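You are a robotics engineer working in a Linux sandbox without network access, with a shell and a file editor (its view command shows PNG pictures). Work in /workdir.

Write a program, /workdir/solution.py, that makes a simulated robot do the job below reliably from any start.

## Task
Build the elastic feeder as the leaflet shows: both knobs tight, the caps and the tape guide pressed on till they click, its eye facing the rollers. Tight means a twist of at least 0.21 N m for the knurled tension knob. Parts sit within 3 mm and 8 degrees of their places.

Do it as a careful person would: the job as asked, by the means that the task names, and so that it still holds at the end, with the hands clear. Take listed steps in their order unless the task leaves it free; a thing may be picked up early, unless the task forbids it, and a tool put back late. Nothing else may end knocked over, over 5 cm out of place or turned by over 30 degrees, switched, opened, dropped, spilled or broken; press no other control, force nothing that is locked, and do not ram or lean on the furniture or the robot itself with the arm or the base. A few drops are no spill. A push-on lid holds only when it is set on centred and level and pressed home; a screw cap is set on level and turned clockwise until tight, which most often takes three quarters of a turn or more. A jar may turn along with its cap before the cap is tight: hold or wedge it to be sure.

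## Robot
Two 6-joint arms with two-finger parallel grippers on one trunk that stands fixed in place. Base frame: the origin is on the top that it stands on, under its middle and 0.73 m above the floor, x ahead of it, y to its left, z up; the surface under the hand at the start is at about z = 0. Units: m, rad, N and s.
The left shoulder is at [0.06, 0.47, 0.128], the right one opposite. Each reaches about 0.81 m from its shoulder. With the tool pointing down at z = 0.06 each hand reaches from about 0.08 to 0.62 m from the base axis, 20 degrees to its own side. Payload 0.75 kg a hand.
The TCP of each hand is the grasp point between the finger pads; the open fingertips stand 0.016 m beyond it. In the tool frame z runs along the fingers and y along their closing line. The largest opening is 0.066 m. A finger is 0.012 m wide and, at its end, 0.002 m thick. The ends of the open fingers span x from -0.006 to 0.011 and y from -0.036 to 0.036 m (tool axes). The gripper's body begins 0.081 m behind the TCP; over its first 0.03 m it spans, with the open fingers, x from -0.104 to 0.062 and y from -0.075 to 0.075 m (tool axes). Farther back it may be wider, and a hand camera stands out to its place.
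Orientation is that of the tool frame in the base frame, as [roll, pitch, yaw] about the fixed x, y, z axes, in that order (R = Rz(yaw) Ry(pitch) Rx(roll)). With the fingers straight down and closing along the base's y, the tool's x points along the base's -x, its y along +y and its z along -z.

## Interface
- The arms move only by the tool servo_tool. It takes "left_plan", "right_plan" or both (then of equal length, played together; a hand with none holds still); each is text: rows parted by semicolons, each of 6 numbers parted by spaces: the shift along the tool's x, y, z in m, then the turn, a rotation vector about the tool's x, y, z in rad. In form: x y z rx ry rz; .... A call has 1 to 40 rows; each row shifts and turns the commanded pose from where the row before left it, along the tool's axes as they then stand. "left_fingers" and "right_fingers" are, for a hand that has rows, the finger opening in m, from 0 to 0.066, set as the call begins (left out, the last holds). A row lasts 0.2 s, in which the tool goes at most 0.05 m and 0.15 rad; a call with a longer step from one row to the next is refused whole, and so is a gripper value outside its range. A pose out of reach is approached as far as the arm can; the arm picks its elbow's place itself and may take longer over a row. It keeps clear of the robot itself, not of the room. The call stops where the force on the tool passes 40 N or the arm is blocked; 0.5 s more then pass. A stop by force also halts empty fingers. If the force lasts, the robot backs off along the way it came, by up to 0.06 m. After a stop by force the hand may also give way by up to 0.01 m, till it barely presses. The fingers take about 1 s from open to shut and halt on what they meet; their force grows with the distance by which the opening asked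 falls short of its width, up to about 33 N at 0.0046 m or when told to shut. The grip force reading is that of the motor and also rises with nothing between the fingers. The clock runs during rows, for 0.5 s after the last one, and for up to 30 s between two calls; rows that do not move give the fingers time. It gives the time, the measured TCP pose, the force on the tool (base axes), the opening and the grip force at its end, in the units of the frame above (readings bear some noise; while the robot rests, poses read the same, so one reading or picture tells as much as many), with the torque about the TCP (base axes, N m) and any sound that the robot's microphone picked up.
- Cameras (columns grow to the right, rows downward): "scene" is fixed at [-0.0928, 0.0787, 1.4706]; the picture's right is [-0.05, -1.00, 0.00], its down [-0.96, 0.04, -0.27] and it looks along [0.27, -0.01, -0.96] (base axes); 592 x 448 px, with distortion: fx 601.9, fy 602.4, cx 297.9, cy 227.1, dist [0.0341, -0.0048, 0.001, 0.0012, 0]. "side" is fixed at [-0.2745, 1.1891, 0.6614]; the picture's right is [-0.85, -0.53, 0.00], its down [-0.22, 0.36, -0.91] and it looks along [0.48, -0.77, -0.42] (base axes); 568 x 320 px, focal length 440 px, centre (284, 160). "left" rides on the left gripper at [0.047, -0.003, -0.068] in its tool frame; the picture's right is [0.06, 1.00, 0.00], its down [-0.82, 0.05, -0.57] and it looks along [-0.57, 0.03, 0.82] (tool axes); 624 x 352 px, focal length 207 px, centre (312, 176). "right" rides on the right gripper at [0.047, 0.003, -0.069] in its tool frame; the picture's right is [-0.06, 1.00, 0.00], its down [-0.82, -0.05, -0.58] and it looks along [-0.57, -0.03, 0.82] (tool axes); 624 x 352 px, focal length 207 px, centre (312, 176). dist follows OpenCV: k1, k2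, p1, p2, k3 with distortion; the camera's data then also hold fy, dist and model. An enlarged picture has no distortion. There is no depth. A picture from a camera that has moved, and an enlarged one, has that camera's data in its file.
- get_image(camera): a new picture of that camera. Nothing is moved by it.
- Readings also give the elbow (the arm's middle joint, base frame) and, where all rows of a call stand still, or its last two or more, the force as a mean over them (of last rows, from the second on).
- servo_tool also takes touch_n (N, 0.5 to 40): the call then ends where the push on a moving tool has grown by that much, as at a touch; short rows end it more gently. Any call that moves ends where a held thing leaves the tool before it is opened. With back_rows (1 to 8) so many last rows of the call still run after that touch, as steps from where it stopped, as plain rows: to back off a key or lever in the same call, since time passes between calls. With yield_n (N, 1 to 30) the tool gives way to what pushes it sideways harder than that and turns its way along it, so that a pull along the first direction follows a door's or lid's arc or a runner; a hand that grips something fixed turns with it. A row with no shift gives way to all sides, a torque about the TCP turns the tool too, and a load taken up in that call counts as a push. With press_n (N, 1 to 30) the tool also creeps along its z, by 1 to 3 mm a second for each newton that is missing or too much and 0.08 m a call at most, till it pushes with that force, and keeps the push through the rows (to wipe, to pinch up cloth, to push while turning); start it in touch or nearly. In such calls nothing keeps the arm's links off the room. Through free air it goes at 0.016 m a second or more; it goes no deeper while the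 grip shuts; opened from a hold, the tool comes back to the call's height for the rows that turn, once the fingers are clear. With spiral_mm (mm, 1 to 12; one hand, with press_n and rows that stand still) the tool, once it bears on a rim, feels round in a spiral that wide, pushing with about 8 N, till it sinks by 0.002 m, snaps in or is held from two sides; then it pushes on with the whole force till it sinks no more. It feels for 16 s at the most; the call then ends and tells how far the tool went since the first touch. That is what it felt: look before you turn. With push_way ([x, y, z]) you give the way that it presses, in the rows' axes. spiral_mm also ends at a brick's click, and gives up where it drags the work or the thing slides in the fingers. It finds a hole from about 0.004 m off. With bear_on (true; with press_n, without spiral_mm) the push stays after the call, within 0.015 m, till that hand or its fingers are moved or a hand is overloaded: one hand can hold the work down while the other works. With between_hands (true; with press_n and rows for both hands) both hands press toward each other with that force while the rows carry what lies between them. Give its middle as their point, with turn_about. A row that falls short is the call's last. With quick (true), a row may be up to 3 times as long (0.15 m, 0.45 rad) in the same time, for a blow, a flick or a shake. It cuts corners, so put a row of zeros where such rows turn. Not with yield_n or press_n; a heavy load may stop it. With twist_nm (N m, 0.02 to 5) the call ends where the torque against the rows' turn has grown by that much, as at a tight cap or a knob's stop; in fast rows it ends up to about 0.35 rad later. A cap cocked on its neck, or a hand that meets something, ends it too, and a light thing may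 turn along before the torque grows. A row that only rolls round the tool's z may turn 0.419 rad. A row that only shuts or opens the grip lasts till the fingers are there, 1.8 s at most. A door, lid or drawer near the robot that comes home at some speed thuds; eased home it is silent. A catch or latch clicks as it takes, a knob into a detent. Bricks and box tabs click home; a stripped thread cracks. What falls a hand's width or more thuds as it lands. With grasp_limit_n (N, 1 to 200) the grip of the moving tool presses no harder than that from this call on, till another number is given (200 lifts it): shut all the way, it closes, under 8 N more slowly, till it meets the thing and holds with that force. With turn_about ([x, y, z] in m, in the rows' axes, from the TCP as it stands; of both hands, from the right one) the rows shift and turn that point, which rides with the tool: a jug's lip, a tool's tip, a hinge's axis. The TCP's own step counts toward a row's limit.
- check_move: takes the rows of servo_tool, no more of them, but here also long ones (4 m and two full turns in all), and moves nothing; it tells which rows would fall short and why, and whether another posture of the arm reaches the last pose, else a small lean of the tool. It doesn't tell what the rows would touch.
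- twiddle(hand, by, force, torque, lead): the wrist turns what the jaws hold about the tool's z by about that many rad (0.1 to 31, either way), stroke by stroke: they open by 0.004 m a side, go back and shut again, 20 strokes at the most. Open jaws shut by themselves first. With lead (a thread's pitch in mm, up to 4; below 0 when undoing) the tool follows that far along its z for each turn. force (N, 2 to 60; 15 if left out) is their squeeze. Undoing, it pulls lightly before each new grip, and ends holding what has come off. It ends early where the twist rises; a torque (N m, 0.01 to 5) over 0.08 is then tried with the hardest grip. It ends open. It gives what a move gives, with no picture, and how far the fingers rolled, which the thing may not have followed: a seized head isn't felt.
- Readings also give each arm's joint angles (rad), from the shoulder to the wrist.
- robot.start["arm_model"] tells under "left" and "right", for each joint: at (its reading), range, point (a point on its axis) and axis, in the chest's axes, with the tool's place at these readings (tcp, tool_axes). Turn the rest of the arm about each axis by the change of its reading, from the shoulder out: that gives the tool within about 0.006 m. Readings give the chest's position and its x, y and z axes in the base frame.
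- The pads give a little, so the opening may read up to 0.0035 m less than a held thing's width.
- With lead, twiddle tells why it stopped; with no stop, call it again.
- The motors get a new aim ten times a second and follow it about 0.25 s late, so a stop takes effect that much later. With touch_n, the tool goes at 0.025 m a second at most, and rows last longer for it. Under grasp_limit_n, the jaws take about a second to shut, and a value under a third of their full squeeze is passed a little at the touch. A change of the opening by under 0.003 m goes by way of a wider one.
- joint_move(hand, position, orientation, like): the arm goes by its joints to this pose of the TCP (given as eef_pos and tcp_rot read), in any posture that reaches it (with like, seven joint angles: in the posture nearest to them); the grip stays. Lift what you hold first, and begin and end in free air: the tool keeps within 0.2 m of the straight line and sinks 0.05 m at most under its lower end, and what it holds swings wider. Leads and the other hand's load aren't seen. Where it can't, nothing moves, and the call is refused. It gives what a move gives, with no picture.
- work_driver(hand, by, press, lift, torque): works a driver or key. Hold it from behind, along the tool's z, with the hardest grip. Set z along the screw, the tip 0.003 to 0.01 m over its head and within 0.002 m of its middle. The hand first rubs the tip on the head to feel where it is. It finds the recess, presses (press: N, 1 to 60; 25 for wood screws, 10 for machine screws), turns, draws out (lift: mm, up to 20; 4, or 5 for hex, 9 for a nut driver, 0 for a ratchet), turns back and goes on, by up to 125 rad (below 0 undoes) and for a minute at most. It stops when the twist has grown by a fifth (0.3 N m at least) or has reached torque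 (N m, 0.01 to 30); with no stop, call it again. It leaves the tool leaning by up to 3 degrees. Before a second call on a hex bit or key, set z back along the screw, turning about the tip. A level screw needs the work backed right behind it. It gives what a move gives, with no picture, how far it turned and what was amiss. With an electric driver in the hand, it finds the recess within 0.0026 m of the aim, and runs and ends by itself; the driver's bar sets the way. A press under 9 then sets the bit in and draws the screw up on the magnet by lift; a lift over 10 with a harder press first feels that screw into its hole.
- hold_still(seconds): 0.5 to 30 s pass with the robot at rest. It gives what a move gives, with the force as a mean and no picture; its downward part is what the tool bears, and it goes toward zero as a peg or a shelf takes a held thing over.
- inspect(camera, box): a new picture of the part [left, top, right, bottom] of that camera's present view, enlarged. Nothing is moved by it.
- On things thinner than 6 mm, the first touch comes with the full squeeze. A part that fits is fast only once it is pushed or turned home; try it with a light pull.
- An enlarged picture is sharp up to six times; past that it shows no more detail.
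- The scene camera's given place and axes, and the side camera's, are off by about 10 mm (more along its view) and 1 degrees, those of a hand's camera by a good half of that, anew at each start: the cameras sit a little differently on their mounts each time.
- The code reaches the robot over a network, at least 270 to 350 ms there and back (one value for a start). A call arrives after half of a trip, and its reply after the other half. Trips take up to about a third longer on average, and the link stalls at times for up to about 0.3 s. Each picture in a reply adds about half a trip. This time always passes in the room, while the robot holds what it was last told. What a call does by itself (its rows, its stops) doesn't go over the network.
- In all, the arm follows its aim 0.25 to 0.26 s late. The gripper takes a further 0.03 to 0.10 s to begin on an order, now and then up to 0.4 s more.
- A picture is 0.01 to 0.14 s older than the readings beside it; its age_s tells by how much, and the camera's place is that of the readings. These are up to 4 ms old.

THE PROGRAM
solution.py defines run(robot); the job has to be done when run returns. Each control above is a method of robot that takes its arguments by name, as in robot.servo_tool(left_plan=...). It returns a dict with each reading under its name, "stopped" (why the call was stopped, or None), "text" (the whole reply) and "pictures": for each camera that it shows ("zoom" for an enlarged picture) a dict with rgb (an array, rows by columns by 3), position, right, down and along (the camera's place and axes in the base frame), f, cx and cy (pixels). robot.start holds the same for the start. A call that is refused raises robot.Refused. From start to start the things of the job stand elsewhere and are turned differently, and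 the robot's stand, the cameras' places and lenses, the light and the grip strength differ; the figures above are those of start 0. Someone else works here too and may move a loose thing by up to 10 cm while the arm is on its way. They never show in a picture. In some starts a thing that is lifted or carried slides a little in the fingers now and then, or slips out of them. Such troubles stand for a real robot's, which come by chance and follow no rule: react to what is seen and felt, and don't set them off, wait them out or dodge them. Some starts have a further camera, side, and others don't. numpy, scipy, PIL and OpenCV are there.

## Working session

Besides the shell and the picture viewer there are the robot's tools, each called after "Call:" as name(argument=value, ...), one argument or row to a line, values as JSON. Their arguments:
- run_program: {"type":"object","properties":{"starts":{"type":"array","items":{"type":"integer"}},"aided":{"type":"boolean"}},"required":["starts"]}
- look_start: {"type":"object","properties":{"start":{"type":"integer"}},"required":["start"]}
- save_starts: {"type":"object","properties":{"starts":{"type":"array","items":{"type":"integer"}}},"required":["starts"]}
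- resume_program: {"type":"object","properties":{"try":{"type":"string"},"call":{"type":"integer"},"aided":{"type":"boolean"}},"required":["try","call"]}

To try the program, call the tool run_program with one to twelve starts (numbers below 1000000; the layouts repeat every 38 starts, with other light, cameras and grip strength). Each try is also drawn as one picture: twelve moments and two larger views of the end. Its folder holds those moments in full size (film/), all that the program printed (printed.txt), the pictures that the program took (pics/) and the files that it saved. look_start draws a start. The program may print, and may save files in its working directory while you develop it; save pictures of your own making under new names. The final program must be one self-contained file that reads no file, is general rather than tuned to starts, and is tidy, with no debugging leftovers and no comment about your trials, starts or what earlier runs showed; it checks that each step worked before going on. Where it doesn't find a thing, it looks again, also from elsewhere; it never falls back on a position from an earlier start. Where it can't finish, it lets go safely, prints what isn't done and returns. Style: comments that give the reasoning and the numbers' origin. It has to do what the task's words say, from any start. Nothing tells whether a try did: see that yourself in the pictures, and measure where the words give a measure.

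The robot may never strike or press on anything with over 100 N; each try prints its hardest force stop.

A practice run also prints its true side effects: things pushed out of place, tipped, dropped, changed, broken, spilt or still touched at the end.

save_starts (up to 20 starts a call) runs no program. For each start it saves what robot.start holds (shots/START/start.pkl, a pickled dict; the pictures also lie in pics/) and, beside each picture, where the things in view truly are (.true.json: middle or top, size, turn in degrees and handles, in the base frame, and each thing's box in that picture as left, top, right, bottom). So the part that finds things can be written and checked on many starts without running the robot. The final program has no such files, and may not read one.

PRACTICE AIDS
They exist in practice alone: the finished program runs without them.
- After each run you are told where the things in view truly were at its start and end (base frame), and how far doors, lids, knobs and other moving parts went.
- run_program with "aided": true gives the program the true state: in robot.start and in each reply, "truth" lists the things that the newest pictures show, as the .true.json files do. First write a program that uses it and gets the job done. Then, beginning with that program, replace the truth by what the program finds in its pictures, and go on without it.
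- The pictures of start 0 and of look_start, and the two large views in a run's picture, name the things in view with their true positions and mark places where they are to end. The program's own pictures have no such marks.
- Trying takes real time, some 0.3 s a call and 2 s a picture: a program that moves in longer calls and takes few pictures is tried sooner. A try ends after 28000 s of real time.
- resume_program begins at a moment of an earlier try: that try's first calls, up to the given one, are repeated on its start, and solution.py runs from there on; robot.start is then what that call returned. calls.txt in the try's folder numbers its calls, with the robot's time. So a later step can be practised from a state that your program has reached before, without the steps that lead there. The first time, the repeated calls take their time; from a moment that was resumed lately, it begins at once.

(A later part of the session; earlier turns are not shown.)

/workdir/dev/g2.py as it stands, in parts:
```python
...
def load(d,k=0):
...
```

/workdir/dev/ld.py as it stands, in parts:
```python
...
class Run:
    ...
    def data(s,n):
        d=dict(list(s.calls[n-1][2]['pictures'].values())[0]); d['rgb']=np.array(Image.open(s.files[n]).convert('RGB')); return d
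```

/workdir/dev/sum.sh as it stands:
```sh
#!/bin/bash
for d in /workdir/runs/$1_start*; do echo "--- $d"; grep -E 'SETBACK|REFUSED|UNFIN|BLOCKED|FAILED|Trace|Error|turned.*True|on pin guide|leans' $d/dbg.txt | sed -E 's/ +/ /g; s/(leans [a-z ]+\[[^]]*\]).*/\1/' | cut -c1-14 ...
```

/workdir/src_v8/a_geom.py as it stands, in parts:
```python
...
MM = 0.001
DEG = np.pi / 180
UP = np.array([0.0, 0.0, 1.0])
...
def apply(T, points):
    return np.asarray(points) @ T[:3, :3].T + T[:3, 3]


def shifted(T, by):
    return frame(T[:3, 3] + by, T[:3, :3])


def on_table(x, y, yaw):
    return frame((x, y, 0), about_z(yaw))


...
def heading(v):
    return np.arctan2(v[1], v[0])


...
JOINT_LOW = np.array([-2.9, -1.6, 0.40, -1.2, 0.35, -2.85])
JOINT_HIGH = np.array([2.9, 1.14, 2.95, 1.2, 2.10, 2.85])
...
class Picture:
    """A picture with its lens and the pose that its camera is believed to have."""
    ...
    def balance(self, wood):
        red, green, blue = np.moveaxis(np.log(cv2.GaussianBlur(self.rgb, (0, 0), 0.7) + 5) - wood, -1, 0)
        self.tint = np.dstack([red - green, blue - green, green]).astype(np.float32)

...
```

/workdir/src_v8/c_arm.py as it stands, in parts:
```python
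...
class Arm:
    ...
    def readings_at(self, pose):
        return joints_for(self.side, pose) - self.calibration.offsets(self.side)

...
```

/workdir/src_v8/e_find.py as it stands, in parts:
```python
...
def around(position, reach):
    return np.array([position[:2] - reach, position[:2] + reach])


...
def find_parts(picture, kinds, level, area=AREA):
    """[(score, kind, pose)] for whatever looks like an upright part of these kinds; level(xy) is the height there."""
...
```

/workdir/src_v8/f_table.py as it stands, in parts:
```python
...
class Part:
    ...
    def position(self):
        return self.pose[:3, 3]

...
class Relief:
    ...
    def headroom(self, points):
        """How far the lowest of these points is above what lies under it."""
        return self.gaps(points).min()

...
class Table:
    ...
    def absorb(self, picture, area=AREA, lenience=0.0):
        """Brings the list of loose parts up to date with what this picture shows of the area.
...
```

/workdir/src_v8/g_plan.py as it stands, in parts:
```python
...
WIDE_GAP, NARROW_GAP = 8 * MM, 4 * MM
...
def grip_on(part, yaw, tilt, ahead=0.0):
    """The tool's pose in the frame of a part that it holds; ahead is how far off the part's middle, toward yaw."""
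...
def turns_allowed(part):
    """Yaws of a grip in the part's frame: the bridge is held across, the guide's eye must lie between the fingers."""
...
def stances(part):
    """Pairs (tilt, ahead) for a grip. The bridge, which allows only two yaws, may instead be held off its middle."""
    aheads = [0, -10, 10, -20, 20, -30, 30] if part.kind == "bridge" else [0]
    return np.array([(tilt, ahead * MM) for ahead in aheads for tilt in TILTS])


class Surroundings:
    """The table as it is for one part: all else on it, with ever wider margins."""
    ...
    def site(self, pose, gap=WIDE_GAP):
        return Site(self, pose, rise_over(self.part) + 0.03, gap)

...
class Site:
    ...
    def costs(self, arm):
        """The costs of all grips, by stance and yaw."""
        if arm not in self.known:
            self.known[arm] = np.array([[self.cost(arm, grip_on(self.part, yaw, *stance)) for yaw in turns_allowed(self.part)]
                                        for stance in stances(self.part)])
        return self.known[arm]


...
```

Call:
run_program(
  starts=[22,21,24,25,119,121,122,131],
)

```text
start 22: the program ran to its end; ended at 456 s after 230 calls; force stops 0; side effects: none; picture: runs/030_start22/film.png
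truly, at the start (base frame, m): feeder base middle [0.275, -0.01, 0.052], turned -90.0 degrees; brake pad middle [0.157, -0.011, 0.004], turned -153.0 degrees; spool plate middle [0.094, 0.068, 0.005], turned -155.0 degrees; black elastic spool middle [0.187, 0.363, 0.026], turned 129.0 degrees; spool collar middle [0.298, 0.444, 0.006], turned 137.0 degrees; brake pad middle [0.387, -0.093, 0.004], turned 113.0 degrees; spool plate middle [0.254, 0.257, 0.005], turned -22.0 degrees; white elastic spool middle [0.488, 0.328, 0.026], turned -130.0 degrees; spool collar middle [0.444, 0.254, 0.006], turned -100.0 degrees; small roller middle [0.392, -0.411, 0.015], turned -180.0 degrees; large roller middle [0.425, -0.29, 0.015], turned -118.0 degrees; small roller middle [0.381, -0.041, 0.015], turned 102.0 degrees; roller bridge middle [0.523, -0.256, 0.005], turned -119.0 degrees; knurled tension knob middle [0.314, -0.256, 0.008], turned -143.0 degrees; knurled tension knob middle [0.277, -0.375, 0.008], turned 75.0 degrees; pin cap middle [0.278, -0.201, 0.009], turned 5.0 degrees
truly, at the end (base frame, m): feeder base middle [0.275, -0.01, 0.052], turned -90.0 degrees; brake pad middle [0.157, -0.011, 0.004], turned -153.0 degrees; spool plate middle [0.094, 0.068, 0.005], turned -155.0 degrees; black elastic spool middle [0.187, 0.363, 0.026], turned 129.0 degrees; spool collar middle [0.298, 0.444, 0.006], turned 137.0 degrees; brake pad middle [0.387, -0.093, 0.004], turned 113.0 degrees; spool plate middle [0.254, 0.257, 0.005], turned -22.0 degrees; white elastic spool middle [0.488, 0.328, 0.026], turned -130.0 degrees; spool collar middle [0.444, 0.254, 0.006], turned -100.0 degrees; small roller middle [0.318, -0.074, 0.028], turned -160.0 degrees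; large roller middle [0.275, -0.073, 0.028], turned -107.0 degrees; small roller middle [0.233, -0.074, 0.028], turned 132.0 degrees; roller bridge middle [0.523, -0.256, 0.005], turned -119.0 degrees; knurled tension knob middle [0.314, -0.256, 0.008], turned -143.0 degrees; knurled tension knob middle [0.277, -0.375, 0.008], turned 75.0 degrees; pin cap middle [0.278, -0.201, 0.009], turned 5.0 degrees
Stopped because no hand can take the bridge. Not done: the bridge on the middle pin.

start 21: the program ran to its end; ended at 1783 s after 993 calls; force stops 0; side effects: none; picture: runs/030_start21/film.png
truly, at the start (base frame, m): feeder base middle [0.155, -0.029, 0.052], turned 92.0 degrees; brake pad middle [0.393, -0.051, 0.004], turned -4.0 degrees; spool plate middle [0.442, 0.363, 0.005], turned -8.0 degrees; black elastic spool middle [0.085, 0.276, 0.026], turned -146.0 degrees; spool collar middle [0.349, 0.176, 0.006], turned 134.0 degrees; brake pad middle [0.417, 0.216, 0.004], turned -149.0 degrees; spool plate middle [0.301, 0.256, 0.005], turned 33.0 degrees; white elastic spool middle [0.301, 0.102, 0.026], turned -107.0 degrees; spool collar middle [0.268, -0.04, 0.006], turned 84.0 degrees; small roller middle [0.131, -0.226, 0.015], turned 137.0 degrees; large roller middle [0.496, -0.374, 0.015], turned 53.0 degrees; small roller middle [0.324, -0.002, 0.015], turned -140.0 degrees; roller bridge middle [0.359, -0.533, 0.005], turned -90.0 degrees; knurled tension knob middle [0.411, -0.125, 0.008], turned -67.0 degrees; knurled tension knob middle [0.419, -0.383, 0.008], turned 36.0 degrees; pin cap middle [0.294, -0.385, 0.009], turned -7.0 degrees
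truly, at the end (base frame, m): feeder base middle [0.155, -0.029, 0.052], turned 92.0 degrees; brake pad middle [0.145, -0.127, 0.017], turned 29.0 degrees; spool plate middle [0.143, -0.048, 0.025], turned -46.0 degrees; black elastic spool middle [0.146, -0.128, 0.056], turned 76.0 degrees; spool collar middle [0.144, -0.047, 0.088], turned 116.0 degrees; brake pad middle [0.144, -0.048, 0.017], turned -157.0 degrees; spool plate middle [0.146, -0.128, 0.025], turned 135.0 degrees; white elastic spool middle [0.144, -0.048, 0.056], turned -105.0 degrees; spool collar middle [0.146, -0.127, 0.088], turned 95.0 degrees; small roller middle [0.11, 0.034, 0.028], turned 0.0 degrees; large roller middle [0.152, 0.035, 0.028], turned 165.0 degrees; small roller middle [0.195, 0.036, 0.028], turned -167.0 degrees; roller bridge middle [0.153, 0.034, 0.048], turned -88.0 degrees; knurled tension knob middle [0.143, -0.047, 0.101], turned -129.0 degrees; knurled tension knob middle [0.146, -0.127, 0.101], turned 83.0 degrees; pin cap middle [0.111, 0.034, 0.061], turned 47.0 degrees
The feeder is built.

start 24: the program ran to its end; ended at 1681 s after 925 calls; force stops 0; side effects: none; picture: runs/030_start24/film.png
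truly, at the start (base frame, m): feeder base middle [0.233, 0.068, 0.052], turned -145.0 degrees; brake pad middle [0.62, 0.429, 0.004], turned -99.0 degrees; spool plate middle [0.442, 0.2, 0.005], turned 52.0 degrees; black elastic spool middle [0.431, 0.357, 0.026], turned -130.0 degrees; spool collar middle [0.537, 0.472, 0.006], turned 1.0 degrees; brake pad middle [0.464, 0.279, 0.004], turned 155.0 degrees; spool plate middle [0.33, 0.259, 0.005], turned 130.0 degrees; white elastic spool middle [0.358, 0.475, 0.026], turned 29.0 degrees; spool collar middle [0.425, 0.043, 0.006], turned 10.0 degrees; small roller middle [0.231, -0.168, 0.015], turned 34.0 degrees; large roller middle [0.443, -0.009, 0.015], turned -10.0 degrees; small roller middle [0.347, -0.288, 0.015], turned -117.0 degrees; roller bridge middle [0.416, -0.129, 0.005], turned -94.0 degrees; knurled tension knob middle [0.148, -0.222, 0.008], turned -137.0 degrees; knurled tension knob middle [0.582, -0.286, 0.008], turned 152.0 degrees; pin cap middle [0.174, -0.107, 0.009], turned 154.0 degrees
truly, at the end (base frame, m): feeder base middle [0.234, 0.068, 0.052], turned -145.0 degrees; brake pad middle [0.322, 0.113, 0.017], turned -147.0 degrees; spool plate middle [0.321, 0.114, 0.025], turned 35.0 degrees; black elastic spool middle [0.321, 0.114, 0.056], turned -165.0 degrees; spool collar middle [0.321, 0.113, 0.088], turned -44.0 degrees; spool plate middle [0.256, 0.068, 0.025], turned 104.0 degrees; white elastic spool middle [0.256, 0.069, 0.056], turned -77.0 degrees; spool collar middle [0.255, 0.068, 0.088], turned 3.0 degrees; small roller middle [0.204, -0.003, 0.028], turned 68.0 degrees; large roller middle [0.18, 0.032, 0.028], turned 25.0 degrees; small roller middle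 [0.157, 0.067, 0.028], turned -73.0 degrees; roller bridge middle [0.181, 0.033, 0.048], turned 35.0 degrees; knurled tension knob middle [0.255, 0.068, 0.101], turned -165.0 degrees; knurled tension knob middle [0.321, 0.114, 0.101], turned -175.0 degrees; pin cap middle [0.157, 0.066, 0.061], turned 157.0 degrees; pin cap middle [0.205, -0.003, 0.061], turned 7.0 degrees
The feeder is built.

start 25: the program ran to its end; ended at 1554 s after 854 calls; force stops 0; side effects: none; picture: runs/030_start25/film.png
truly, at the start (base frame, m): feeder base middle [0.325, -0.11, 0.052], turned -90.0 degrees; brake pad middle [0.561, 0.188, 0.004], turned -116.0 degrees; spool plate middle [0.559, 0.306, 0.005], turned -23.0 degrees; black elastic spool middle [0.228, 0.394, 0.026], turned 112.0 degrees; spool collar middle [0.481, 0.25, 0.006], turned -119.0 degrees; brake pad middle [0.43, 0.006, 0.004], turned 28.0 degrees; spool plate middle [0.422, 0.099, 0.005], turned -111.0 degrees; white elastic spool middle [0.21, 0.199, 0.026], turned -79.0 degrees; spool collar middle [0.294, 0.082, 0.006], turned -135.0 degrees; small roller middle [0.44, -0.049, 0.015], turned -171.0 degrees; large roller middle [0.467, -0.127, 0.015], turned -161.0 degrees; small roller middle [0.346, -0.334, 0.015], turned 176.0 degrees; roller bridge middle [0.182, -0.269, 0.005], turned 101.0 degrees; knurled tension knob middle [0.631, -0.398, 0.008], turned -159.0 degrees; knurled tension knob middle [0.509, -0.453, 0.008], turned -104.0 degrees; pin cap middle [0.42, -0.115, 0.009], turned -103.0 degrees
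truly, at the end (base frame, m): feeder base middle [0.325, -0.11, 0.052], turned -90.0 degrees; brake pad middle [0.338, -0.092, 0.017], turned -106.0 degrees; spool plate middle [0.338, -0.092, 0.025], turned -54.0 degrees; black elastic spool middle [0.337, -0.012, 0.056], turned -53.0 degrees; spool collar middle [0.337, -0.092, 0.088], turned -138.0 degrees; brake pad middle [0.338, -0.012, 0.017], turned -14.0 degrees; spool plate middle [0.337, -0.012, 0.025], turned -132.0 degrees; white elastic spool middle [0.337, -0.092, 0.056], turned -119.0 degrees; spool collar middle [0.337, -0.011, 0.088], turned -141.0 degrees; small roller middle [0.368, -0.174, 0.028], turned 178.0 degrees; large roller middle [0.325, -0.173, 0.028], turned 87.0 degrees; small roller middle [0.283, -0.173, 0.028], turned -155.0 degrees; roller bridge middle [0.326, -0.173, 0.048], turned 90.0 degrees; knurled tension knob middle [0.337, -0.092, 0.101], turned -74.0 degrees; knurled tension knob middle [0.337, -0.012, 0.101], turned -69.0 degrees; pin cap middle [0.283, -0.174, 0.061], turned -64.0 degrees
The feeder is built.

start 119: the program ran to its end; ended at 1613 s after 912 calls; force stops 0; side effects: none; picture: runs/030_start119/film.png
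truly, at the start (base frame, m): feeder base middle [0.209, 0.108, 0.052], turned -10.0 degrees; brake pad middle [0.457, 0.229, 0.004], turned 176.0 degrees; spool plate middle [0.366, 0.341, 0.005], turned 32.0 degrees; black elastic spool middle [0.485, 0.444, 0.026], turned -47.0 degrees; spool collar middle [0.402, 0.1, 0.006], turned 93.0 degrees; brake pad middle [0.219, 0.387, 0.004], turned -179.0 degrees; spool plate middle [0.157, 0.294, 0.005], turned -132.0 degrees; white elastic spool middle [0.387, 0.513, 0.026], turned 76.0 degrees; spool collar middle [0.468, 0.123, 0.006], turned -6.0 degrees; small roller middle [0.459, -0.315, 0.015], turned -37.0 degrees; large roller middle [0.527, -0.204, 0.015], turned 155.0 degrees; small roller middle [0.138, -0.308, 0.015], turned 147.0 degrees; roller bridge middle [0.243, -0.026, 0.005], turned 80.0 degrees; knurled tension knob middle [0.161, -0.108, 0.008], turned 145.0 degrees; knurled tension knob middle [0.583, -0.16, 0.008], turned -110.0 degrees; pin cap middle [0.367, -0.024, 0.009], turned -58.0 degrees
truly, at the end (base frame, m): feeder base middle [0.209, 0.108, 0.052], turned -10.0 degrees; brake pad middle [0.115, 0.135, 0.017], turned 146.0 degrees; spool plate middle [0.115, 0.135, 0.025], turned -7.0 degrees; black elastic spool middle [0.114, 0.136, 0.056], turned -126.0 degrees; spool collar middle [0.115, 0.136, 0.088], turned 51.0 degrees; brake pad middle [0.194, 0.122, 0.017], turned 142.0 degrees; spool plate middle [0.194, 0.122, 0.025], turned -142.0 degrees; white elastic spool middle [0.193, 0.122, 0.056], turned 16.0 degrees; spool collar middle [0.194, 0.122, 0.088], turned 64.0 degrees; small roller middle [0.265, 0.056, 0.028], turned -76.0 degrees; large roller middle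 [0.272, 0.097, 0.028], turned -164.0 degrees; small roller middle [0.279, 0.138, 0.028], turned -83.0 degrees; roller bridge middle [0.273, 0.097, 0.048], turned -9.0 degrees; knurled tension knob middle [0.115, 0.136, 0.101], turned 120.0 degrees; knurled tension knob middle [0.194, 0.122, 0.101], turned -92.0 degrees; pin cap middle [0.279, 0.138, 0.061], turned -58.0 degrees
The feeder is built.

start 121: the program ran to its end; ended at 1582 s after 869 calls; force stops 0; side effects: none; picture: runs/030_start121/film.png
truly, at the start (base frame, m): feeder base middle [0.234, 0.006, 0.052], turned -116.0 degrees; brake pad middle [0.425, 0.018, 0.004], turned 176.0 degrees; spool plate middle [0.545, 0.283, 0.005], turned 1.0 degrees; black elastic spool middle [0.398, 0.241, 0.026], turned -60.0 degrees; spool collar middle [0.407, 0.165, 0.006], turned 57.0 degrees; brake pad middle [0.405, 0.11, 0.004], turned -101.0 degrees; spool plate middle [0.367, 0.429, 0.005], turned -52.0 degrees; white elastic spool middle [0.246, 0.38, 0.026], turned -70.0 degrees; spool collar middle [0.426, 0.339, 0.006], turned 89.0 degrees; small roller middle [0.526, -0.38, 0.015], turned -158.0 degrees; large roller middle [0.435, -0.038, 0.015], turned -80.0 degrees; small roller middle [0.428, -0.421, 0.015], turned 5.0 degrees; roller bridge middle [0.397, -0.186, 0.005], turned -81.0 degrees; knurled tension knob middle [0.445, -0.36, 0.008], turned 15.0 degrees; knurled tension knob middle [0.396, -0.247, 0.008], turned 86.0 degrees; pin cap middle [0.19, -0.317, 0.009], turned 86.0 degrees
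truly, at the end (base frame, m): feeder base middle [0.234, 0.006, 0.052], turned -116.0 degrees; brake pad middle [0.254, 0.016, 0.017], turned 160.0 degrees; spool plate middle [0.253, 0.016, 0.025], turned -46.0 degrees; black elastic spool middle [0.289, 0.088, 0.056], turned -45.0 degrees; spool collar middle [0.289, 0.088, 0.088], turned 41.0 degrees; brake pad middle [0.289, 0.088, 0.017], turned -107.0 degrees; spool plate middle [0.289, 0.088, 0.025], turned -108.0 degrees; white elastic spool middle [0.253, 0.017, 0.056], turned -116.0 degrees; spool collar middle [0.253, 0.016, 0.088], turned 14.0 degrees; small roller middle [0.168, -0.033, 0.028], turned -104.0 degrees; large roller middle [0.206, -0.051, 0.028], turned -16.0 degrees; roller bridge middle [0.206, -0.052, 0.048], turned 64.0 degrees; knurled tension knob middle [0.253, 0.017, 0.101], turned 38.0 degrees; knurled tension knob middle [0.289, 0.088, 0.101], turned 94.0 degrees; pin cap middle [0.244, -0.07, 0.061], turned 100.0 degrees; pin cap middle [0.168, -0.033, 0.061], turned -7.0 degrees
The feeder is built.

start 122: the program ran to its end; ended at 1688 s after 919 calls; force stops 0; side effects: none; picture: runs/030_start122/film.png
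truly, at the start (base frame, m): feeder base middle [0.225, 0.04, 0.052], turned -90.0 degrees; brake pad middle [0.283, 0.329, 0.004], turned -34.0 degrees; spool plate middle [0.279, 0.506, 0.005], turned -103.0 degrees; black elastic spool middle [0.183, 0.288, 0.026], turned 31.0 degrees; spool collar middle [0.352, -0.005, 0.006], turned -125.0 degrees; brake pad middle [0.263, 0.249, 0.004], turned 147.0 degrees; spool plate middle [0.432, 0.319, 0.005], turned 18.0 degrees; white elastic spool middle [0.192, 0.398, 0.026], turned -73.0 degrees; spool collar middle [0.335, 0.133, 0.006], turned 12.0 degrees; small roller middle [0.354, -0.379, 0.015], turned -129.0 degrees; large roller middle [0.351, 0.186, 0.015], turned 158.0 degrees; small roller middle [0.361, -0.326, 0.015], turned -50.0 degrees; roller bridge middle [0.325, -0.158, 0.005], turned -97.0 degrees; knurled tension knob middle [0.397, -0.259, 0.008], turned 98.0 degrees; knurled tension knob middle [0.374, -0.1, 0.008], turned 35.0 degrees; pin cap middle [0.255, -0.454, 0.009], turned 86.0 degrees
truly, at the end (base frame, m): feeder base middle [0.225, 0.04, 0.052], turned -90.0 degrees; spool plate middle [0.237, 0.138, 0.025], turned -173.0 degrees; black elastic spool middle [0.237, 0.138, 0.056], turned 32.0 degrees; spool collar middle [0.237, 0.058, 0.088], turned -138.0 degrees; spool plate middle [0.237, 0.058, 0.025], turned 48.0 degrees; white elastic spool middle [0.237, 0.058, 0.056], turned -93.0 degrees; spool collar middle [0.238, 0.138, 0.088], turned -9.0 degrees; small roller middle [0.267, -0.023, 0.028], turned -108.0 degrees; large roller middle [0.226, -0.024, 0.028], turned 155.0 degrees; small roller middle [0.183, -0.024, 0.028], turned -11.0 degrees; roller bridge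 middle [0.225, -0.024, 0.048], turned -90.0 degrees; knurled tension knob middle [0.237, 0.138, 0.101], turned 137.0 degrees; knurled tension knob middle [0.237, 0.058, 0.101], turned -60.0 degrees; pin cap middle [0.267, -0.024, 0.061], turned 145.0 degrees; pin cap middle [0.183, -0.024, 0.061], turned 169.0 degrees; tape guide middle [0.225, -0.08, 0.035], turned -90.0 degrees
The feeder is built.

start 131: the program ran to its end; ended at 1601 s after 925 calls; force stops 0; side effects: none; picture: runs/030_start131/film.png
truly, at the start (base frame, m): feeder base middle [0.298, -0.021, 0.052], turned -82.0 degrees; brake pad middle [0.308, 0.43, 0.004], turned 155.0 degrees; spool plate middle [0.267, 0.211, 0.005], turned -135.0 degrees; black elastic spool middle [0.233, 0.313, 0.026], turned 78.0 degrees; spool collar middle [0.459, 0.218, 0.006], turned -124.0 degrees; brake pad middle [0.373, 0.231, 0.004], turned 110.0 degrees; spool plate middle [0.226, 0.472, 0.005], turned -31.0 degrees; white elastic spool middle [0.508, 0.397, 0.026], turned 1.0 degrees; spool collar middle [0.32, 0.334, 0.006], turned 74.0 degrees; small roller middle [0.449, 0.035, 0.015], turned 102.0 degrees; large roller middle [0.398, -0.308, 0.015], turned -43.0 degrees; small roller middle [0.453, -0.206, 0.015], turned -177.0 degrees; roller bridge middle [0.369, -0.474, 0.005], turned 10.0 degrees; knurled tension knob middle [0.471, -0.432, 0.008], turned 102.0 degrees; knurled tension knob middle [0.327, -0.231, 0.008], turned 138.0 degrees; pin cap middle [0.404, -0.214, 0.009], turned 117.0 degrees
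truly, at the end (base frame, m): feeder base middle [0.298, -0.021, 0.052], turned -82.0 degrees; brake pad middle [0.297, 0.077, 0.017], turned 102.0 degrees; spool plate middle [0.297, 0.078, 0.025], turned -147.0 degrees; black elastic spool middle [0.296, 0.078, 0.056], turned 65.0 degrees; spool collar middle [0.308, -0.001, 0.088], turned -127.0 degrees; brake pad middle [0.308, -0.002, 0.017], turned 87.0 degrees; spool plate middle [0.308, -0.001, 0.025], turned -174.0 degrees; white elastic spool middle [0.308, -0.002, 0.056], turned -51.0 degrees; spool collar middle [0.296, 0.078, 0.088], turned 42.0 degrees; small roller middle [0.35, -0.078, 0.028], turned 69.0 degrees; large roller middle [0.307, -0.084, 0.028], turned -20.0 degrees; small roller middle [0.266, -0.09, 0.028], turned -88.0 degrees; roller bridge middle [0.307, -0.084, 0.048], turned 98.0 degrees; knurled tension knob middle [0.296, 0.078, 0.101], turned 140.0 degrees; knurled tension knob middle [0.308, -0.001, 0.101], turned 145.0 degrees; pin cap middle [0.266, -0.09, 0.061], turned 144.0 degrees
The feeder is built.
```

```bash
cd /workdir; dev/sum.sh 030 | grep -v "leans" | uniq | cut -c1-120 | sed 's#/workdir/runs/##'; for d in runs/030_*; do echo $d $(grep -E "\] ledge" $d/dbg.txt | awk '{printf "%s%s:%s ", substr($3,1,2),$4,$5}') thuds $(grep -c thud $d/dbg.txt); done
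```

```text
--- 030_start119
[81] entered small roller 0.3 BLOCKED
[309] on pin guide [ 0.2 -0.1 -0.4] yaw 1.5 0.59
[741] turned 38.54 True [0.25 0.27 0.16 0.31 0.33 0.4 0.47]
[784] entered knob -2.0 BLOCKED
[798] entered knob -0.3 BLOCKED
[901] turned 38.41 True [0.14 0.31 0.34 0.41]
snaps: 3
--- 030_start121
[290] on pin guide [0.4 0.2 0.4] yaw 1.5 0.59
[432] measure spool FAILED 0.18
[432] SETBACK the spool isn't where it was seen
[717] turned 38.44 True [0.3 0.34 0.39 0.43]
[859] turned 38.79 True [0.18 0.26 0.3 0.38 0.26 0.14 0.26 0.34 0.18 0.18]
snaps: 3
--- 030_start122
[288] on pin guide [ 0.1 -0. -0.4] yaw -1.5 0.62
[289] SETBACK the guide on the end pin hasn't clicked
[294] on pin guide [ 0.1 -0.1 -0.5] yaw -1.5 0.62
[306] on pin guide [-0. -0.5 -0. ] yaw 0.0 0.62
[307] SETBACK the guide on the end pin hasn't clicked
[312] on pin guide [-0.2 -0.2 -0.1] yaw -1.5 0.55
[324] on pin guide [0. 0.1 0.6] yaw -1.5 0.58
[776] turned 38.61 True [0.21 0.19 0.17 0.22 0.33 0.36 0.39]
[908] turned 38.39 True [0.25 0.32 0.32 0.42]
snaps: 3
--- 030_start131
[110] measure large roller FAILED 0.16
[110] SETBACK the large roller isn't where it was seen
[282] SETBACK things lie otherwise than planned
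[310] on pin guide [0.1 0. 0.2] yaw -1.5 0.56
[503] SETBACK the spool slipped out
[780] turned 38.71 True [0.33 0.33 0.29 0.18 0.21 0.24 0.4 ]
[915] turned 38.86 True [0.22 0.26 0.29 0.34 0.29 0.28 0.21 0.33 0.36 0.29]
snaps: 3
--- 030_start21
[302] on pin guide [0.1 0.1 0.4] yaw 1.5 0.56
[716] turned 38.37 True [0.26 0.3 0.4 0.42]
[983] turned 38.30 True [0.25 0.33 0.36 0.4 ]
snaps: 3
--- 030_start22
[170] SETBACK no hand can take the bridge
[173] SETBACK no hand can take the bridge
[176] SETBACK no hand can take the bridge
[179] SETBACK no hand can take the bridge
[182] SETBACK no hand can take the bridge
[185] SETBACK no hand can take the bridge
[188] SETBACK no hand can take the bridge
[191] SETBACK no hand can take the bridge
[194] SETBACK no hand can take the bridge
[197] SETBACK no hand can take the bridge
[200] SETBACK no hand can take the bridge
[203] SETBACK no hand can take the bridge
[206] SETBACK no hand can take the bridge
[209] SETBACK no hand can take the bridge
[212] SETBACK no hand can take the bridge
[215] SETBACK no hand can take the bridge
[218] SETBACK no hand can take the bridge
[221] SETBACK no hand can take the bridge
[224] SETBACK no hand can take the bridge
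[227] SETBACK no hand can take the bridge
[227] UNFINISHED no hand can take the bridge
snaps: 0
--- 030_start24
[288] on pin guide [ 0.1 -0.2 0.1] yaw 0.0 0.58
[310] entered pad 3.0 BLOCKED
[320] entered pad 1.1 BLOCKED
[334] SETBACK the pad on the outer spindle isn't down
[758] turned 38.62 True [0.21 0.25 0.29 0.37 0.4 ]
[914] turned 38.73 True [0.27 0.32 0.41 0.27 0.19 0.26 0.32 0.33]
snaps: 3
--- 030_start25
[250] SETBACK things lie otherwise than planned
[280] on pin guide [ 0. -0.1 0.4] yaw 0.0 0.62
[714] turned 38.54 True [0.26 0.29 0.39 0.42]
[842] turned 38.42 True [0.24 0.28 0.3 0.4 0.45]
snaps: 3
runs/030_start119 pa0:-0.7 pa1:-6.8 pa0:-7.7 pl0:-5.9 pl0:-6.0 sp0:0.4 sp1:-5.8 sp0:-5.8 co0:-3.8 co0:-6.3 thuds 0
runs/030_start121 pa0:-6.0 pa0:0.1 pa1:-5.6 pl0:-5.8 pl0:-4.4 sp0:-4.4 sp0:-5.2 co0:-5.3 co0:-5.8 thuds 0
runs/030_start122 pa0:-5.9 pa0:-5.6 pl0:-5.9 pl0:-5.8 sp0:-5.5 sp0:-5.3 co0:-5.5 co0:-6.2 thuds 0
runs/030_start131 pa0:-5.8 pa0:-5.8 pl0:-5.7 pl0:-5.1 sp0:-6.7 sp0:-5.9 co0:-6.7 co0:-1.0 co1:-6.2 thuds 0
runs/030_start21 pa0:-5.6 pa0:-0.5 pa1:-5.1 pl0:-8.9 pl0:-5.6 sp0:-11.4 sp0:0.7 sp1:-7.5 co0:-5.4 co0:0.2 co1:-4.9 thuds 0
runs/030_start22 thuds 0
runs/030_start24 pa0:-5.7 pa0:-6.3 pl0:0.3 pl1:-4.0 pl0:-6.1 sp0:-6.1 sp0:-0.8 sp1:-6.4 co0:-5.1 co0:-0.1 co1:-0.5 co2:-0.3 co3:-5.5 thuds 0
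runs/030_start25 pa0:0.6 pa1:-8.9 pa0:-8.8 pl0:-6.2 pl0:-8.3 sp0:-6.7 sp0:1.2 sp1:-6.9 co0:-5.4 co0:-7.6 thuds 0
```

```bash
cd /workdir/dev && cat > g8.py <<'E'
from g2 import *
t,A=load('030_start22',-1); r=Run('030_start22')
p=[p for p in t.loose if p.kind=='bridge'][0]; print(t.leaflet[:2,3],heading(t.leaflet[:,0])/DEG,p.position,heading(p.pose[:,0])/DEG,p.score)
n=173; P=Picture(r.data(n)); P.pose=r.keep['pics'][n][0]; P.balance(r.keep['pics'][n][4])
print([(round(s,2),q[:2,3],round(heading(q[:,0])/DEG)) for s,k,q in find_parts(P,['bridge'],t.level,around(p.position,.15))][:3])
t.absorb(P,around(p.position,.15)); print(p.position,heading(p.pose[:,0])/DEG, [(q.kind,q.position[:2].round(3)) for q in t.loose if np.linalg.norm(q.position-p.position)<.16])
for pose in (p.pose,on_table(.523,-.256,61*DEG)):
    S=Surroundings(t,p); site=S.site(pose,NARROW_GAP); c=site.costs(A[1]); print([(stances(p)[i].round(2).tolist(),j,round(c[i,j],1)) for i,j in np.argwhere(np.isfinite(c))])
print(r.keep['steps'][-1][2][24:])
E
python g8.py
```

```text
[0.48 0.02] 0.0 [ 0.5329 -0.2497  0.    ] 63.00000000000002 0.8565229
[(np.float32(0.9), array([ 0.5332, -0.2491]), 63), (np.float32(0.25), array([ 0.7048, -0.3298]), 3), (np.float32(0.02), array([ 0.7115, -0.1007]), -3)]
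[ 0.5332 -0.2491  0.    ] 63.00000000000005 [('bridge', array([ 0.533, -0.249]))]
[]
[([0.48, -0.01], np.int64(1), np.float64(7.0)), ([-0.52, 0.01], np.int64(0), np.float64(3.3)), ([0.48, -0.02], np.int64(1), np.float64(3.3)), ([-0.52, 0.02], np.int64(0), np.float64(2.4)), ([-0.52, 0.02], np.int64(1), np.float64(6.2)), ([0.36, -0.03], np.int64(1), np.float64(2.8)), ([0.48, -0.03], np.int64(0), np.float64(6.2)), ([-0.26, 0.03], np.int64(0), np.float64(6.1)), ([-0.52, 0.03], np.int64(1), np.float64(6.2))]
[ 0.2819 -0.0068 -1.5538]
```

```bash
cd /workdir/dev && cat > g9.py <<'E'
from g2 import *
t,A=load('030_start22',-1); p=[p for p in t.loose if p.kind=='bridge'][0]
S=Surroundings(t,p); site=S.site(p.pose,NARROW_GAP); pts=site.points; arm=A[1]
for yaw in turns_allowed(p):
    print('yaw',round(yaw/DEG),'aheads -40..40; headroom mm at margins 1.5 (x: out of reach)')
    for tilt in (-.66,-.52,-.39,-.26,0,.24,.36,.48,.6,.7):
        row=[]
        for ahead in np.arange(-40,41,10)*MM:
            tool=p.pose@grip_on(p,yaw,tilt,ahead); q=np.array([arm.readings_at(tool),arm.readings_at(shifted(tool,UP*site.rise))])
            spare=min((q-JOINT_LOW).min(),(JOINT_HIGH-q).min())
            row.append('%4d%s'%(S.reliefs[0].headroom(apply(tool,pts))/MM,'x' if spare<.02 else ' '))
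        print('%5.2f'%tilt,''.join(row))
E
python g9.py
```

```text
yaw -90 aheads -40..40; headroom mm at margins 1.5 (x: out of reach)
-0.66 -145 -135 -130x-120x-110x   2x   2x   2x   2x
-0.52 -139 -135 -127 -123 -115 -111x   2x   2x   2x
-0.39 -134 -131 -103 -122 -119  -91 -109 -106x   1x
-0.26 -104 -126 -124 -122 -117 -115 -113  -88 -107 
 0.00  -50  -72  -93  -93 -114 -114 -114  -93 -114 
 0.24  -25  -24  -45  -64  -86  -87 -107 -111 -112 
 0.36  -20  -29  -32  -42  -63  -66  -87 -105  -93 
 0.48  -24  -20  -35  -31  -42  -63  -67  -88 -105 
 0.60  -20  -30  -27  -34  -40  -47  -48  -69  -86 
 0.70  -22  -27  -37  -29  -37  -44  -52  -56  -72 
yaw 90 aheads -40..40; headroom mm at margins 1.5 (x: out of reach)
-0.66  -73  -68  -46  -43  -36  -28  -21  -29  -20 
-0.52  -90  -86  -65  -48  -38  -32  -35  -20  -23 
-0.39  -94  -88  -85  -64  -46  -27  -32  -29  -20 
-0.26 -111 -109  -90  -86  -67  -46  -43  -24  -25 
 0.00 -114 -114 -114  -93 -114  -93  -93  -72  -50 
 0.24 -109 -111  -91 -116 -118 -120 -124 -104 -103 
 0.36    1x-108 -111 -114 -119 -122 -125 -131 -112 
 0.48    1x   1x -84x-113 -117 -124 -128 -110 -139 
 0.60    0x   0x   0x-107x-116x-121 -130 -134 -143 
 0.70    0x   0x   0x   0x-110x-120x-130x-135 -146 
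```

```bash
cd /workdir; ls; ls dev; wc -l src/*; cat src/f_table.py
```

```text
dbg.txt
dev
pics
runs
shots
solution.py
src
src_v2
src_v3
src_v4
src_v5
src_v6
src_v7
src_v8
start0
t_lay.py
t_lay2.py
a1.py
a10.py
a11.py
a2.py
a3.py
a4.py
a5.py
a6.py
a7.py
a8.py
a9.py
b1.py
b2.py
b3.py
b4.py
b5.py
b6.py
b7.py
b8.py
b9.py
build.py
c1.py
c10.py
c2.py
c3.py
c4.py
c5.py
c6.py
c7.py
c8.py
c9.py
d1.py
d10.py
d11.py
d12.py
d13.py
d14.py
d15.py
d2.py
d20.py
d21.py
d22.py
d23.py
d24.py
d25.py
d26.py
d3.py
d30.py
d31.py
d32.py
d33.py
d34.py
d35.py
d4.py
d40.py
d41.py
d42.py
d5.py
d6.py
d7.py
d8.py
d9.py
e1.py
e10.py
e11.py
e12.py
e13.py
e14.py
e2.py
e3.py
e4.py
e5.py
e6.py
e7.py
e8.py
e9.py
fv.py
g1.py
g2.py
g3.py
g4.py
g5.py
g6.py
g7.py
g8.py
g9.py
jl.py
jl2.py
ld.py
lg.sh
lib0.py
mont.py
rec.py
solution_014.py
solution_017.py
solution_027.py
st.py
sub.py
sum.sh
sv.py
tidy1.py
tidy2.py
undef.py
   242 src/a_geom.py
    66 src/b_base.py
   366 src/c_arm.py
   282 src/d_shapes.py
   106 src/e_find.py
   257 src/f_table.py
   254 src/g_plan.py
   701 src/h_work.py
  2274 total


# ---------------------------------------------------------------- the job, as the leaflet gives it

# The base's pins in its own frame, x toward the rollers: (x, y, radius, top) in mm, measured in close pictures.
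PINS = {name: np.array(size) * MM for name, size in {
    "front pin": (64, -42, 3, 60.5), "middle pin": (64, 0, 3, 52.5), "back pin": (64, 42, 3, 60.5), "end pin": (120, 0, 3, 26),
    "outer spindle": (-98, 12, 4, 104.5), "inner spindle": (-18, 12, 4, 104.5)}.items()}
# At this height a spindle's thread ends on its thicker shank.
LEDGE = 89 * MM


class Step:
    """One part onto one pin. height: where its foot ends, in mm; the stack under it adds up to that."""

    def __init__(self, kind, pin, height, winding=None):
        self.kind, self.pin, self.winding = kind, pin, winding
        self.seat = frame((*PINS[pin][:2], height * MM))
        # Where the part first meets a pin: the bridge goes over the two taller ones first.
        self.entry = PINS["front pin" if kind == "bridge" else pin][3]
        # Where its foot comes to rest: a knob sinks only 3.2 mm, to the start of its thread.
        self.rest = self.entry - 3.2 * MM if kind == "knob" else height * MM
        self.clicks = kind in ("cap", "guide")

    def at(self, height):
        """The frame, on the base, of the part on its pin at this height."""
        return frame((*self.seat[:2, 3], height))

    def __str__(self):
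        return "the %s on the %s" % (" ".join(filter(None, [self.winding, self.kind])), self.pin)


STEPS = [Step("small roller", "front pin", 13), Step("large roller", "middle pin", 13), Step("small roller", "back pin", 13),
         Step("bridge", "middle pin", 43),
         Step("cap", "front pin", 52), Step("cap", "back pin", 52),
         Step("guide", "end pin", 13),
         Step("pad", "outer spindle", 13), Step("pad", "inner spindle", 13),
         Step("plate", "outer spindle", 21), Step("plate", "inner spindle", 21),
         Step("spool", "outer spindle", 30, "black"), Step("spool", "inner spindle", 30, "white"),
         Step("collar", "outer spindle", 82), Step("collar", "inner spindle", 82),
         Step("knob", "outer spindle", 94), Step("knob", "inner spindle", 94)]


class Part:
    def __init__(self, kind, pose, score):
        self.kind, self.shape, self.pose, self.score = kind, SHAPES[kind], pose, score
        self.step = None  # set from the moment that it heads for its pin
        self.lean, self.doubtful = 0, True  # doubtful: it may have fallen since its last close look
        self.shades = []
        self.crispness = 0.0  # of the last look at it in the hand
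        self.silent_presses = 0

    @property
    def position(self):
        return self.pose[:3, 3]

    @property
    def top(self):
        return 2 * self.shape.radius if self.lean == ON_SIDE else self.shape.top

    @property
    def winding(self):
        if not self.shades:
            return None
        return "black" if np.median(self.shades) < -0.9 else "white"

    def overlaps(self, other):
        for a, b in ((self, other), (other, self)):
            x, y, _ = apply(inverse(a.pose), b.position)
            if a.shape.covers(x, y, b.shape.radius - 4 * MM):
                return True
        return False

    def seen(self, picture, pose):
        """Takes over a sighting (its frame on the table, in the camera). Of upright parts, only two have a direction."""
        if self.kind == "guide" and not self.lean:
            pose = turn_to_eye(picture, pose, 90 * DEG)
        if self.kind == "spool":
            shade = winding_shade(picture, pose @ attitude(self.shape, self.lean))
            self.shades += [] if shade is None else [shade]
        pose, yaw = picture.pose @ pose, heading(self.pose[:, 0])
        if self.lean == ON_SIDE:
            yaw = heading(pose[:, 0])
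        elif self.kind in ORIENTED:
            # Half a turn changes nothing about them.
            yaw += wrap(2 * (heading(pose[:, 0]) - yaw)) / 2
        self.pose = frame((*pose[:2, 3], self.position[2]), about_z(yaw))

    def left_at(self, pose):
        """Notes how the part will come to rest when it is let go on the table in this pose."""
        self.lean, self.doubtful = min(self.shape.leans, key=lambda lean: abs(lean - np.arccos(np.clip(pose[2, 2], -1, 1)))), True
        self.pose = on_table(*apply(pose, UP * self.shape.height / 2)[:2], heading(pose[:, 2 if self.lean == ON_SIDE else 0]))


# ---------------------------------------------------------------- what stands in the way

class Relief:
    """The height of everything on the table, each thing widened by a margin."""
    CORNER, CELL = np.array([-0.3, -1.0]), 2 * MM

    def __init__(self, margin):
        self.margin, self.heights = margin, np.zeros((650, 1000), np.float32)

    def add_post(self, at, radius, top):
        middle = (np.asarray(at[:2]) - self.CORNER) / self.CELL
        radius = (radius + self.margin) / self.CELL
        low, high = np.maximum(middle - radius, 0).astype(int), np.maximum(middle + radius + 2, 0).astype(int)
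        window = self.heights[low[0]:high[0], low[1]:high[1]]
        i, j = np.indices(window.shape)
        np.maximum(window, top * (np.hypot(i + low[0] - middle[0], j + low[1] - middle[1]) <= radius), out=window)

    def add_block(self, pose, half, top):
        corners = apply(pose, np.array([[1, 1, 0], [1, -1, 0], [-1, -1, 0], [-1, 1, 0]]) * [*(half + self.margin), 0])
        layer = np.zeros_like(self.heights)
        cv2.fillConvexPoly(layer, np.round((corners[:, :2] - self.CORNER) / self.CELL)[:, ::-1].astype(np.int32), float(top))
        np.maximum(self.heights, layer, out=self.heights)

    def add_part(self, part, pose):
        if part.kind == "bridge":
            self.add_block(pose, part.shape.half, pose[2, 3] + part.top)
        else:
            # The guide's eye is wider than its body.
            radius = 13 * MM if part.kind == "guide" else part.shape.radius
            length = (part.shape.top - part.shape.height / 2) * (part.lean == ON_SIDE)
            self.add_post(pose[:3, 3], np.hypot(radius, length), pose[2, 3] + part.top)

    def cells(self, points):
        cells = np.round((points[:, :2] - self.CORNER) / self.CELL).astype(int)
        return tuple(np.clip(cells, 0, np.array(self.heights.shape) - 1).T)

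    def gaps(self, points):
        return points[:, 2] - self.heights[self.cells(points)]

    def headroom(self, points):
        """How far the lowest of these points is above what lies under it."""
        return self.gaps(points).min()

    def hides(self, point, eye):
        along = np.arange(0, min(0.6, np.linalg.norm(eye - point)), self.CELL)
        return self.headroom(point + unit(eye - point) * along[:, None]) < 0


def lattice(xs, ys, z):
    return np.array([(x, y, z) for x in xs for y in ys], float) * MM


# The gripper's underside in the tool frame: the body, the camera's housing, the bracket opposite, the wrist,
# and the flanks that come low when the hand leans.
BODY = np.vstack([lattice(np.linspace(-36, 36, 10), np.linspace(-75, 75, 19), -80),
                  lattice(np.linspace(38, 66, 5), np.linspace(-13, 13, 4), -61),
                  lattice(np.linspace(-106, -40, 9), np.linspace(-26, 26, 7), -85),
                  lattice(np.linspace(-115, 45, 9), np.linspace(-45, 45, 5), -150),
                  lattice(np.linspace(-50, 50, 5), np.linspace(-50, 50, 5), -220)]
                 + [lattice([-115], np.linspace(-26, 26, 5), z) for z in (-100, -115, -130)]
                 + [lattice([66], np.linspace(-20, 20, 4), z) for z in (-75, -90, -110, -130)]
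                 + [lattice([-36, 36], np.linspace(-75, 75, 10), z) for z in (-100, -120)])
# A finger's outer side: (z, from x, to x, thickness) in mm; it grows from the tip toward the body.
FINGER = [(16, -3, 8, 3), (8, -6, 11, 6), (0, -8, 13, 10), (-10, -11, 16, 14), (-20, -14, 19, 18),
          (-40, -22, 25, 26), (-60, -25, 25, 26)]


def hand_points(*openings):
    fingers = [lattice(np.linspace(x0, x1, 5), [sign * (opening / MM / 2 + y) for sign in (-1, 1) for y in (1, thick)], z)
               for z, x0, x1, thick in FINGER for opening in openings]
    return np.vstack([BODY] + fingers)


# The score from which a sighting counts. The guide's wire and the spools' wood-like card lower theirs.
SURE = {kind: {"guide": 0.5, "spool": 0.66}.get(kind, 0.76) for kind in SHAPES}
# The crispness from which a close look counts.
CRISP = 0.33


class Table:
    """What is known of the things on the table."""

    def __init__(self, calibration):
        self.calibration, self.leaflet = calibration, None
        self.loose, self.fitted = [], []
        self.refuted = []  # sightings that a close look didn't bear out
        self.mishaps = []  # tool poses at which the present step has gone wrong

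    def wanted(self, kind):
        return sum(step.kind == kind for step in STEPS) - sum(part.kind == kind for part in self.fitted)

    def missing(self):
        return [kind for kind in SHAPES if sum(part.kind == kind for part in self.loose) < self.wanted(kind)]

    def assign(self, part, step):
        """Counts a part as fitted in this step or, with no step, as not fitted after all."""
        part.step = step
        self.fitted = [other for other in self.fitted if other is not part] + ([part] if step else [])

    def level(self, position):
        """The height of what a part here stands on."""
        return BASE_TOP if (abs(apply(inverse(self.calibration.base), position)[:2]) < BASE_HALF).all() else 0.0

    def relief(self, margin, without=()):
        relief, base = Relief(margin), self.calibration.base
        relief.add_block(base, BASE_HALF, BASE_TOP)
        for x, y, radius, top in PINS.values():
            relief.add_post(apply(base, [x, y, 0]), radius, top)
        for part in self.loose + self.fitted:
            if part not in without:
                relief.add_part(part, part.pose if part.step is None else base @ part.step.seat)
        # The robot's own pole and feet.
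        relief.add_post((0.03, 0), 0.06, 0.04)
        relief.add_post((0.03, 0), 0.03, 1.0)
        for shoulder in SHOULDER.values():
            # The robot keeps its hands 0.1 m from a shoulder's axis.
            relief.add_post(shoulder, 0.1, 0.17)
        if self.leaflet is not None:
            # A stair over the sloping card, and the prop behind it.
            back, half, high = LEAFLET
            for share in np.arange(0, 1, 1 / 12):
                front = share * back
                relief.add_block(self.leaflet @ frame((0.15 + front / 2, 0, 0)), np.array([0.15 - front / 2, half + 5 * MM]),
                                 high * (share + 1 / 12))
        return relief

    def absorb(self, picture, area=AREA, lenience=0.0):
        """Brings the list of loose parts up to date with what this picture shows of the area.

        lenience lowers the score that a missing part needs: one that has fallen looks only roughly like its kind.
        """
        screen, eye = self.relief(1 * MM, self.loose), picture.pose[:3, 3]
        sightings = find_parts(picture, [kind for kind in SHAPES if self.wanted(kind)], self.level, area)
        taken = []
        for score, kind, pose in sorted(sightings, key=lambda sighting: -sighting[0]):
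            new = Part(kind, pose, score)
            refuted = sum(part.kind == kind and new.overlaps(part) and score < part.score + 0.08 for part in self.refuted)
            if score < max(SURE[kind] - lenience * (kind in self.missing()), 0.3) or refuted > (lenience > 0) \
                    or screen.hides(apply(pose, UP * new.shape.height), eye) or any(new.overlaps(part) for part in taken):
                continue
            if score < SURE[kind] and not on_top(picture, pose, new.shape.radius + 0.015):
                continue
            # A far view can be off by more than a small part's size.
            rivals = [part for part in self.loose if new.overlaps(part)
                      or part.kind == kind and part not in taken and np.linalg.norm(part.position - new.position) < 0.03]
            if any(part.kind != kind and part.score - SURE[part.kind] > score - SURE[kind] + 0.05 for part in rivals):
                continue
            part = next((part for part in rivals if part.kind == kind), None)
            if part is None:
                part = Part(kind, frame((0, 0, self.level(new.position))), score)
                #D dbg('new', kind, new.position[:2].round(3), round(score, 2), [p.kind for p in rivals])
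            if not part.lean:
                part.seen(picture, inverse(picture.pose) @ pose)
            part.score = max(part.score, score)
            self.loose = [other for other in self.loose if other not in rivals] + [part]
            taken.append(part)
        # A part is gone where bare wood shows all over its place.
        within = [part for part in self.loose if (abs(part.position[:2] - area.mean(0)) < (area[1] - area[0]) / 2).all()]
        for part in [part for part in within if part not in taken and part.kind != "spool"]:
            at = picture.project(apply(part.pose, grid(part.shape.radius + 6 * MM, 2 * MM, [part.shape.height])))[None]
            if picture.shows(at).all() and picture.sample(at, picture.likeness("wood")).mean() > 0.95:
                #D dbg('gone', part.kind, part.position[:2].round(3))
                self.loose.remove(part)
```

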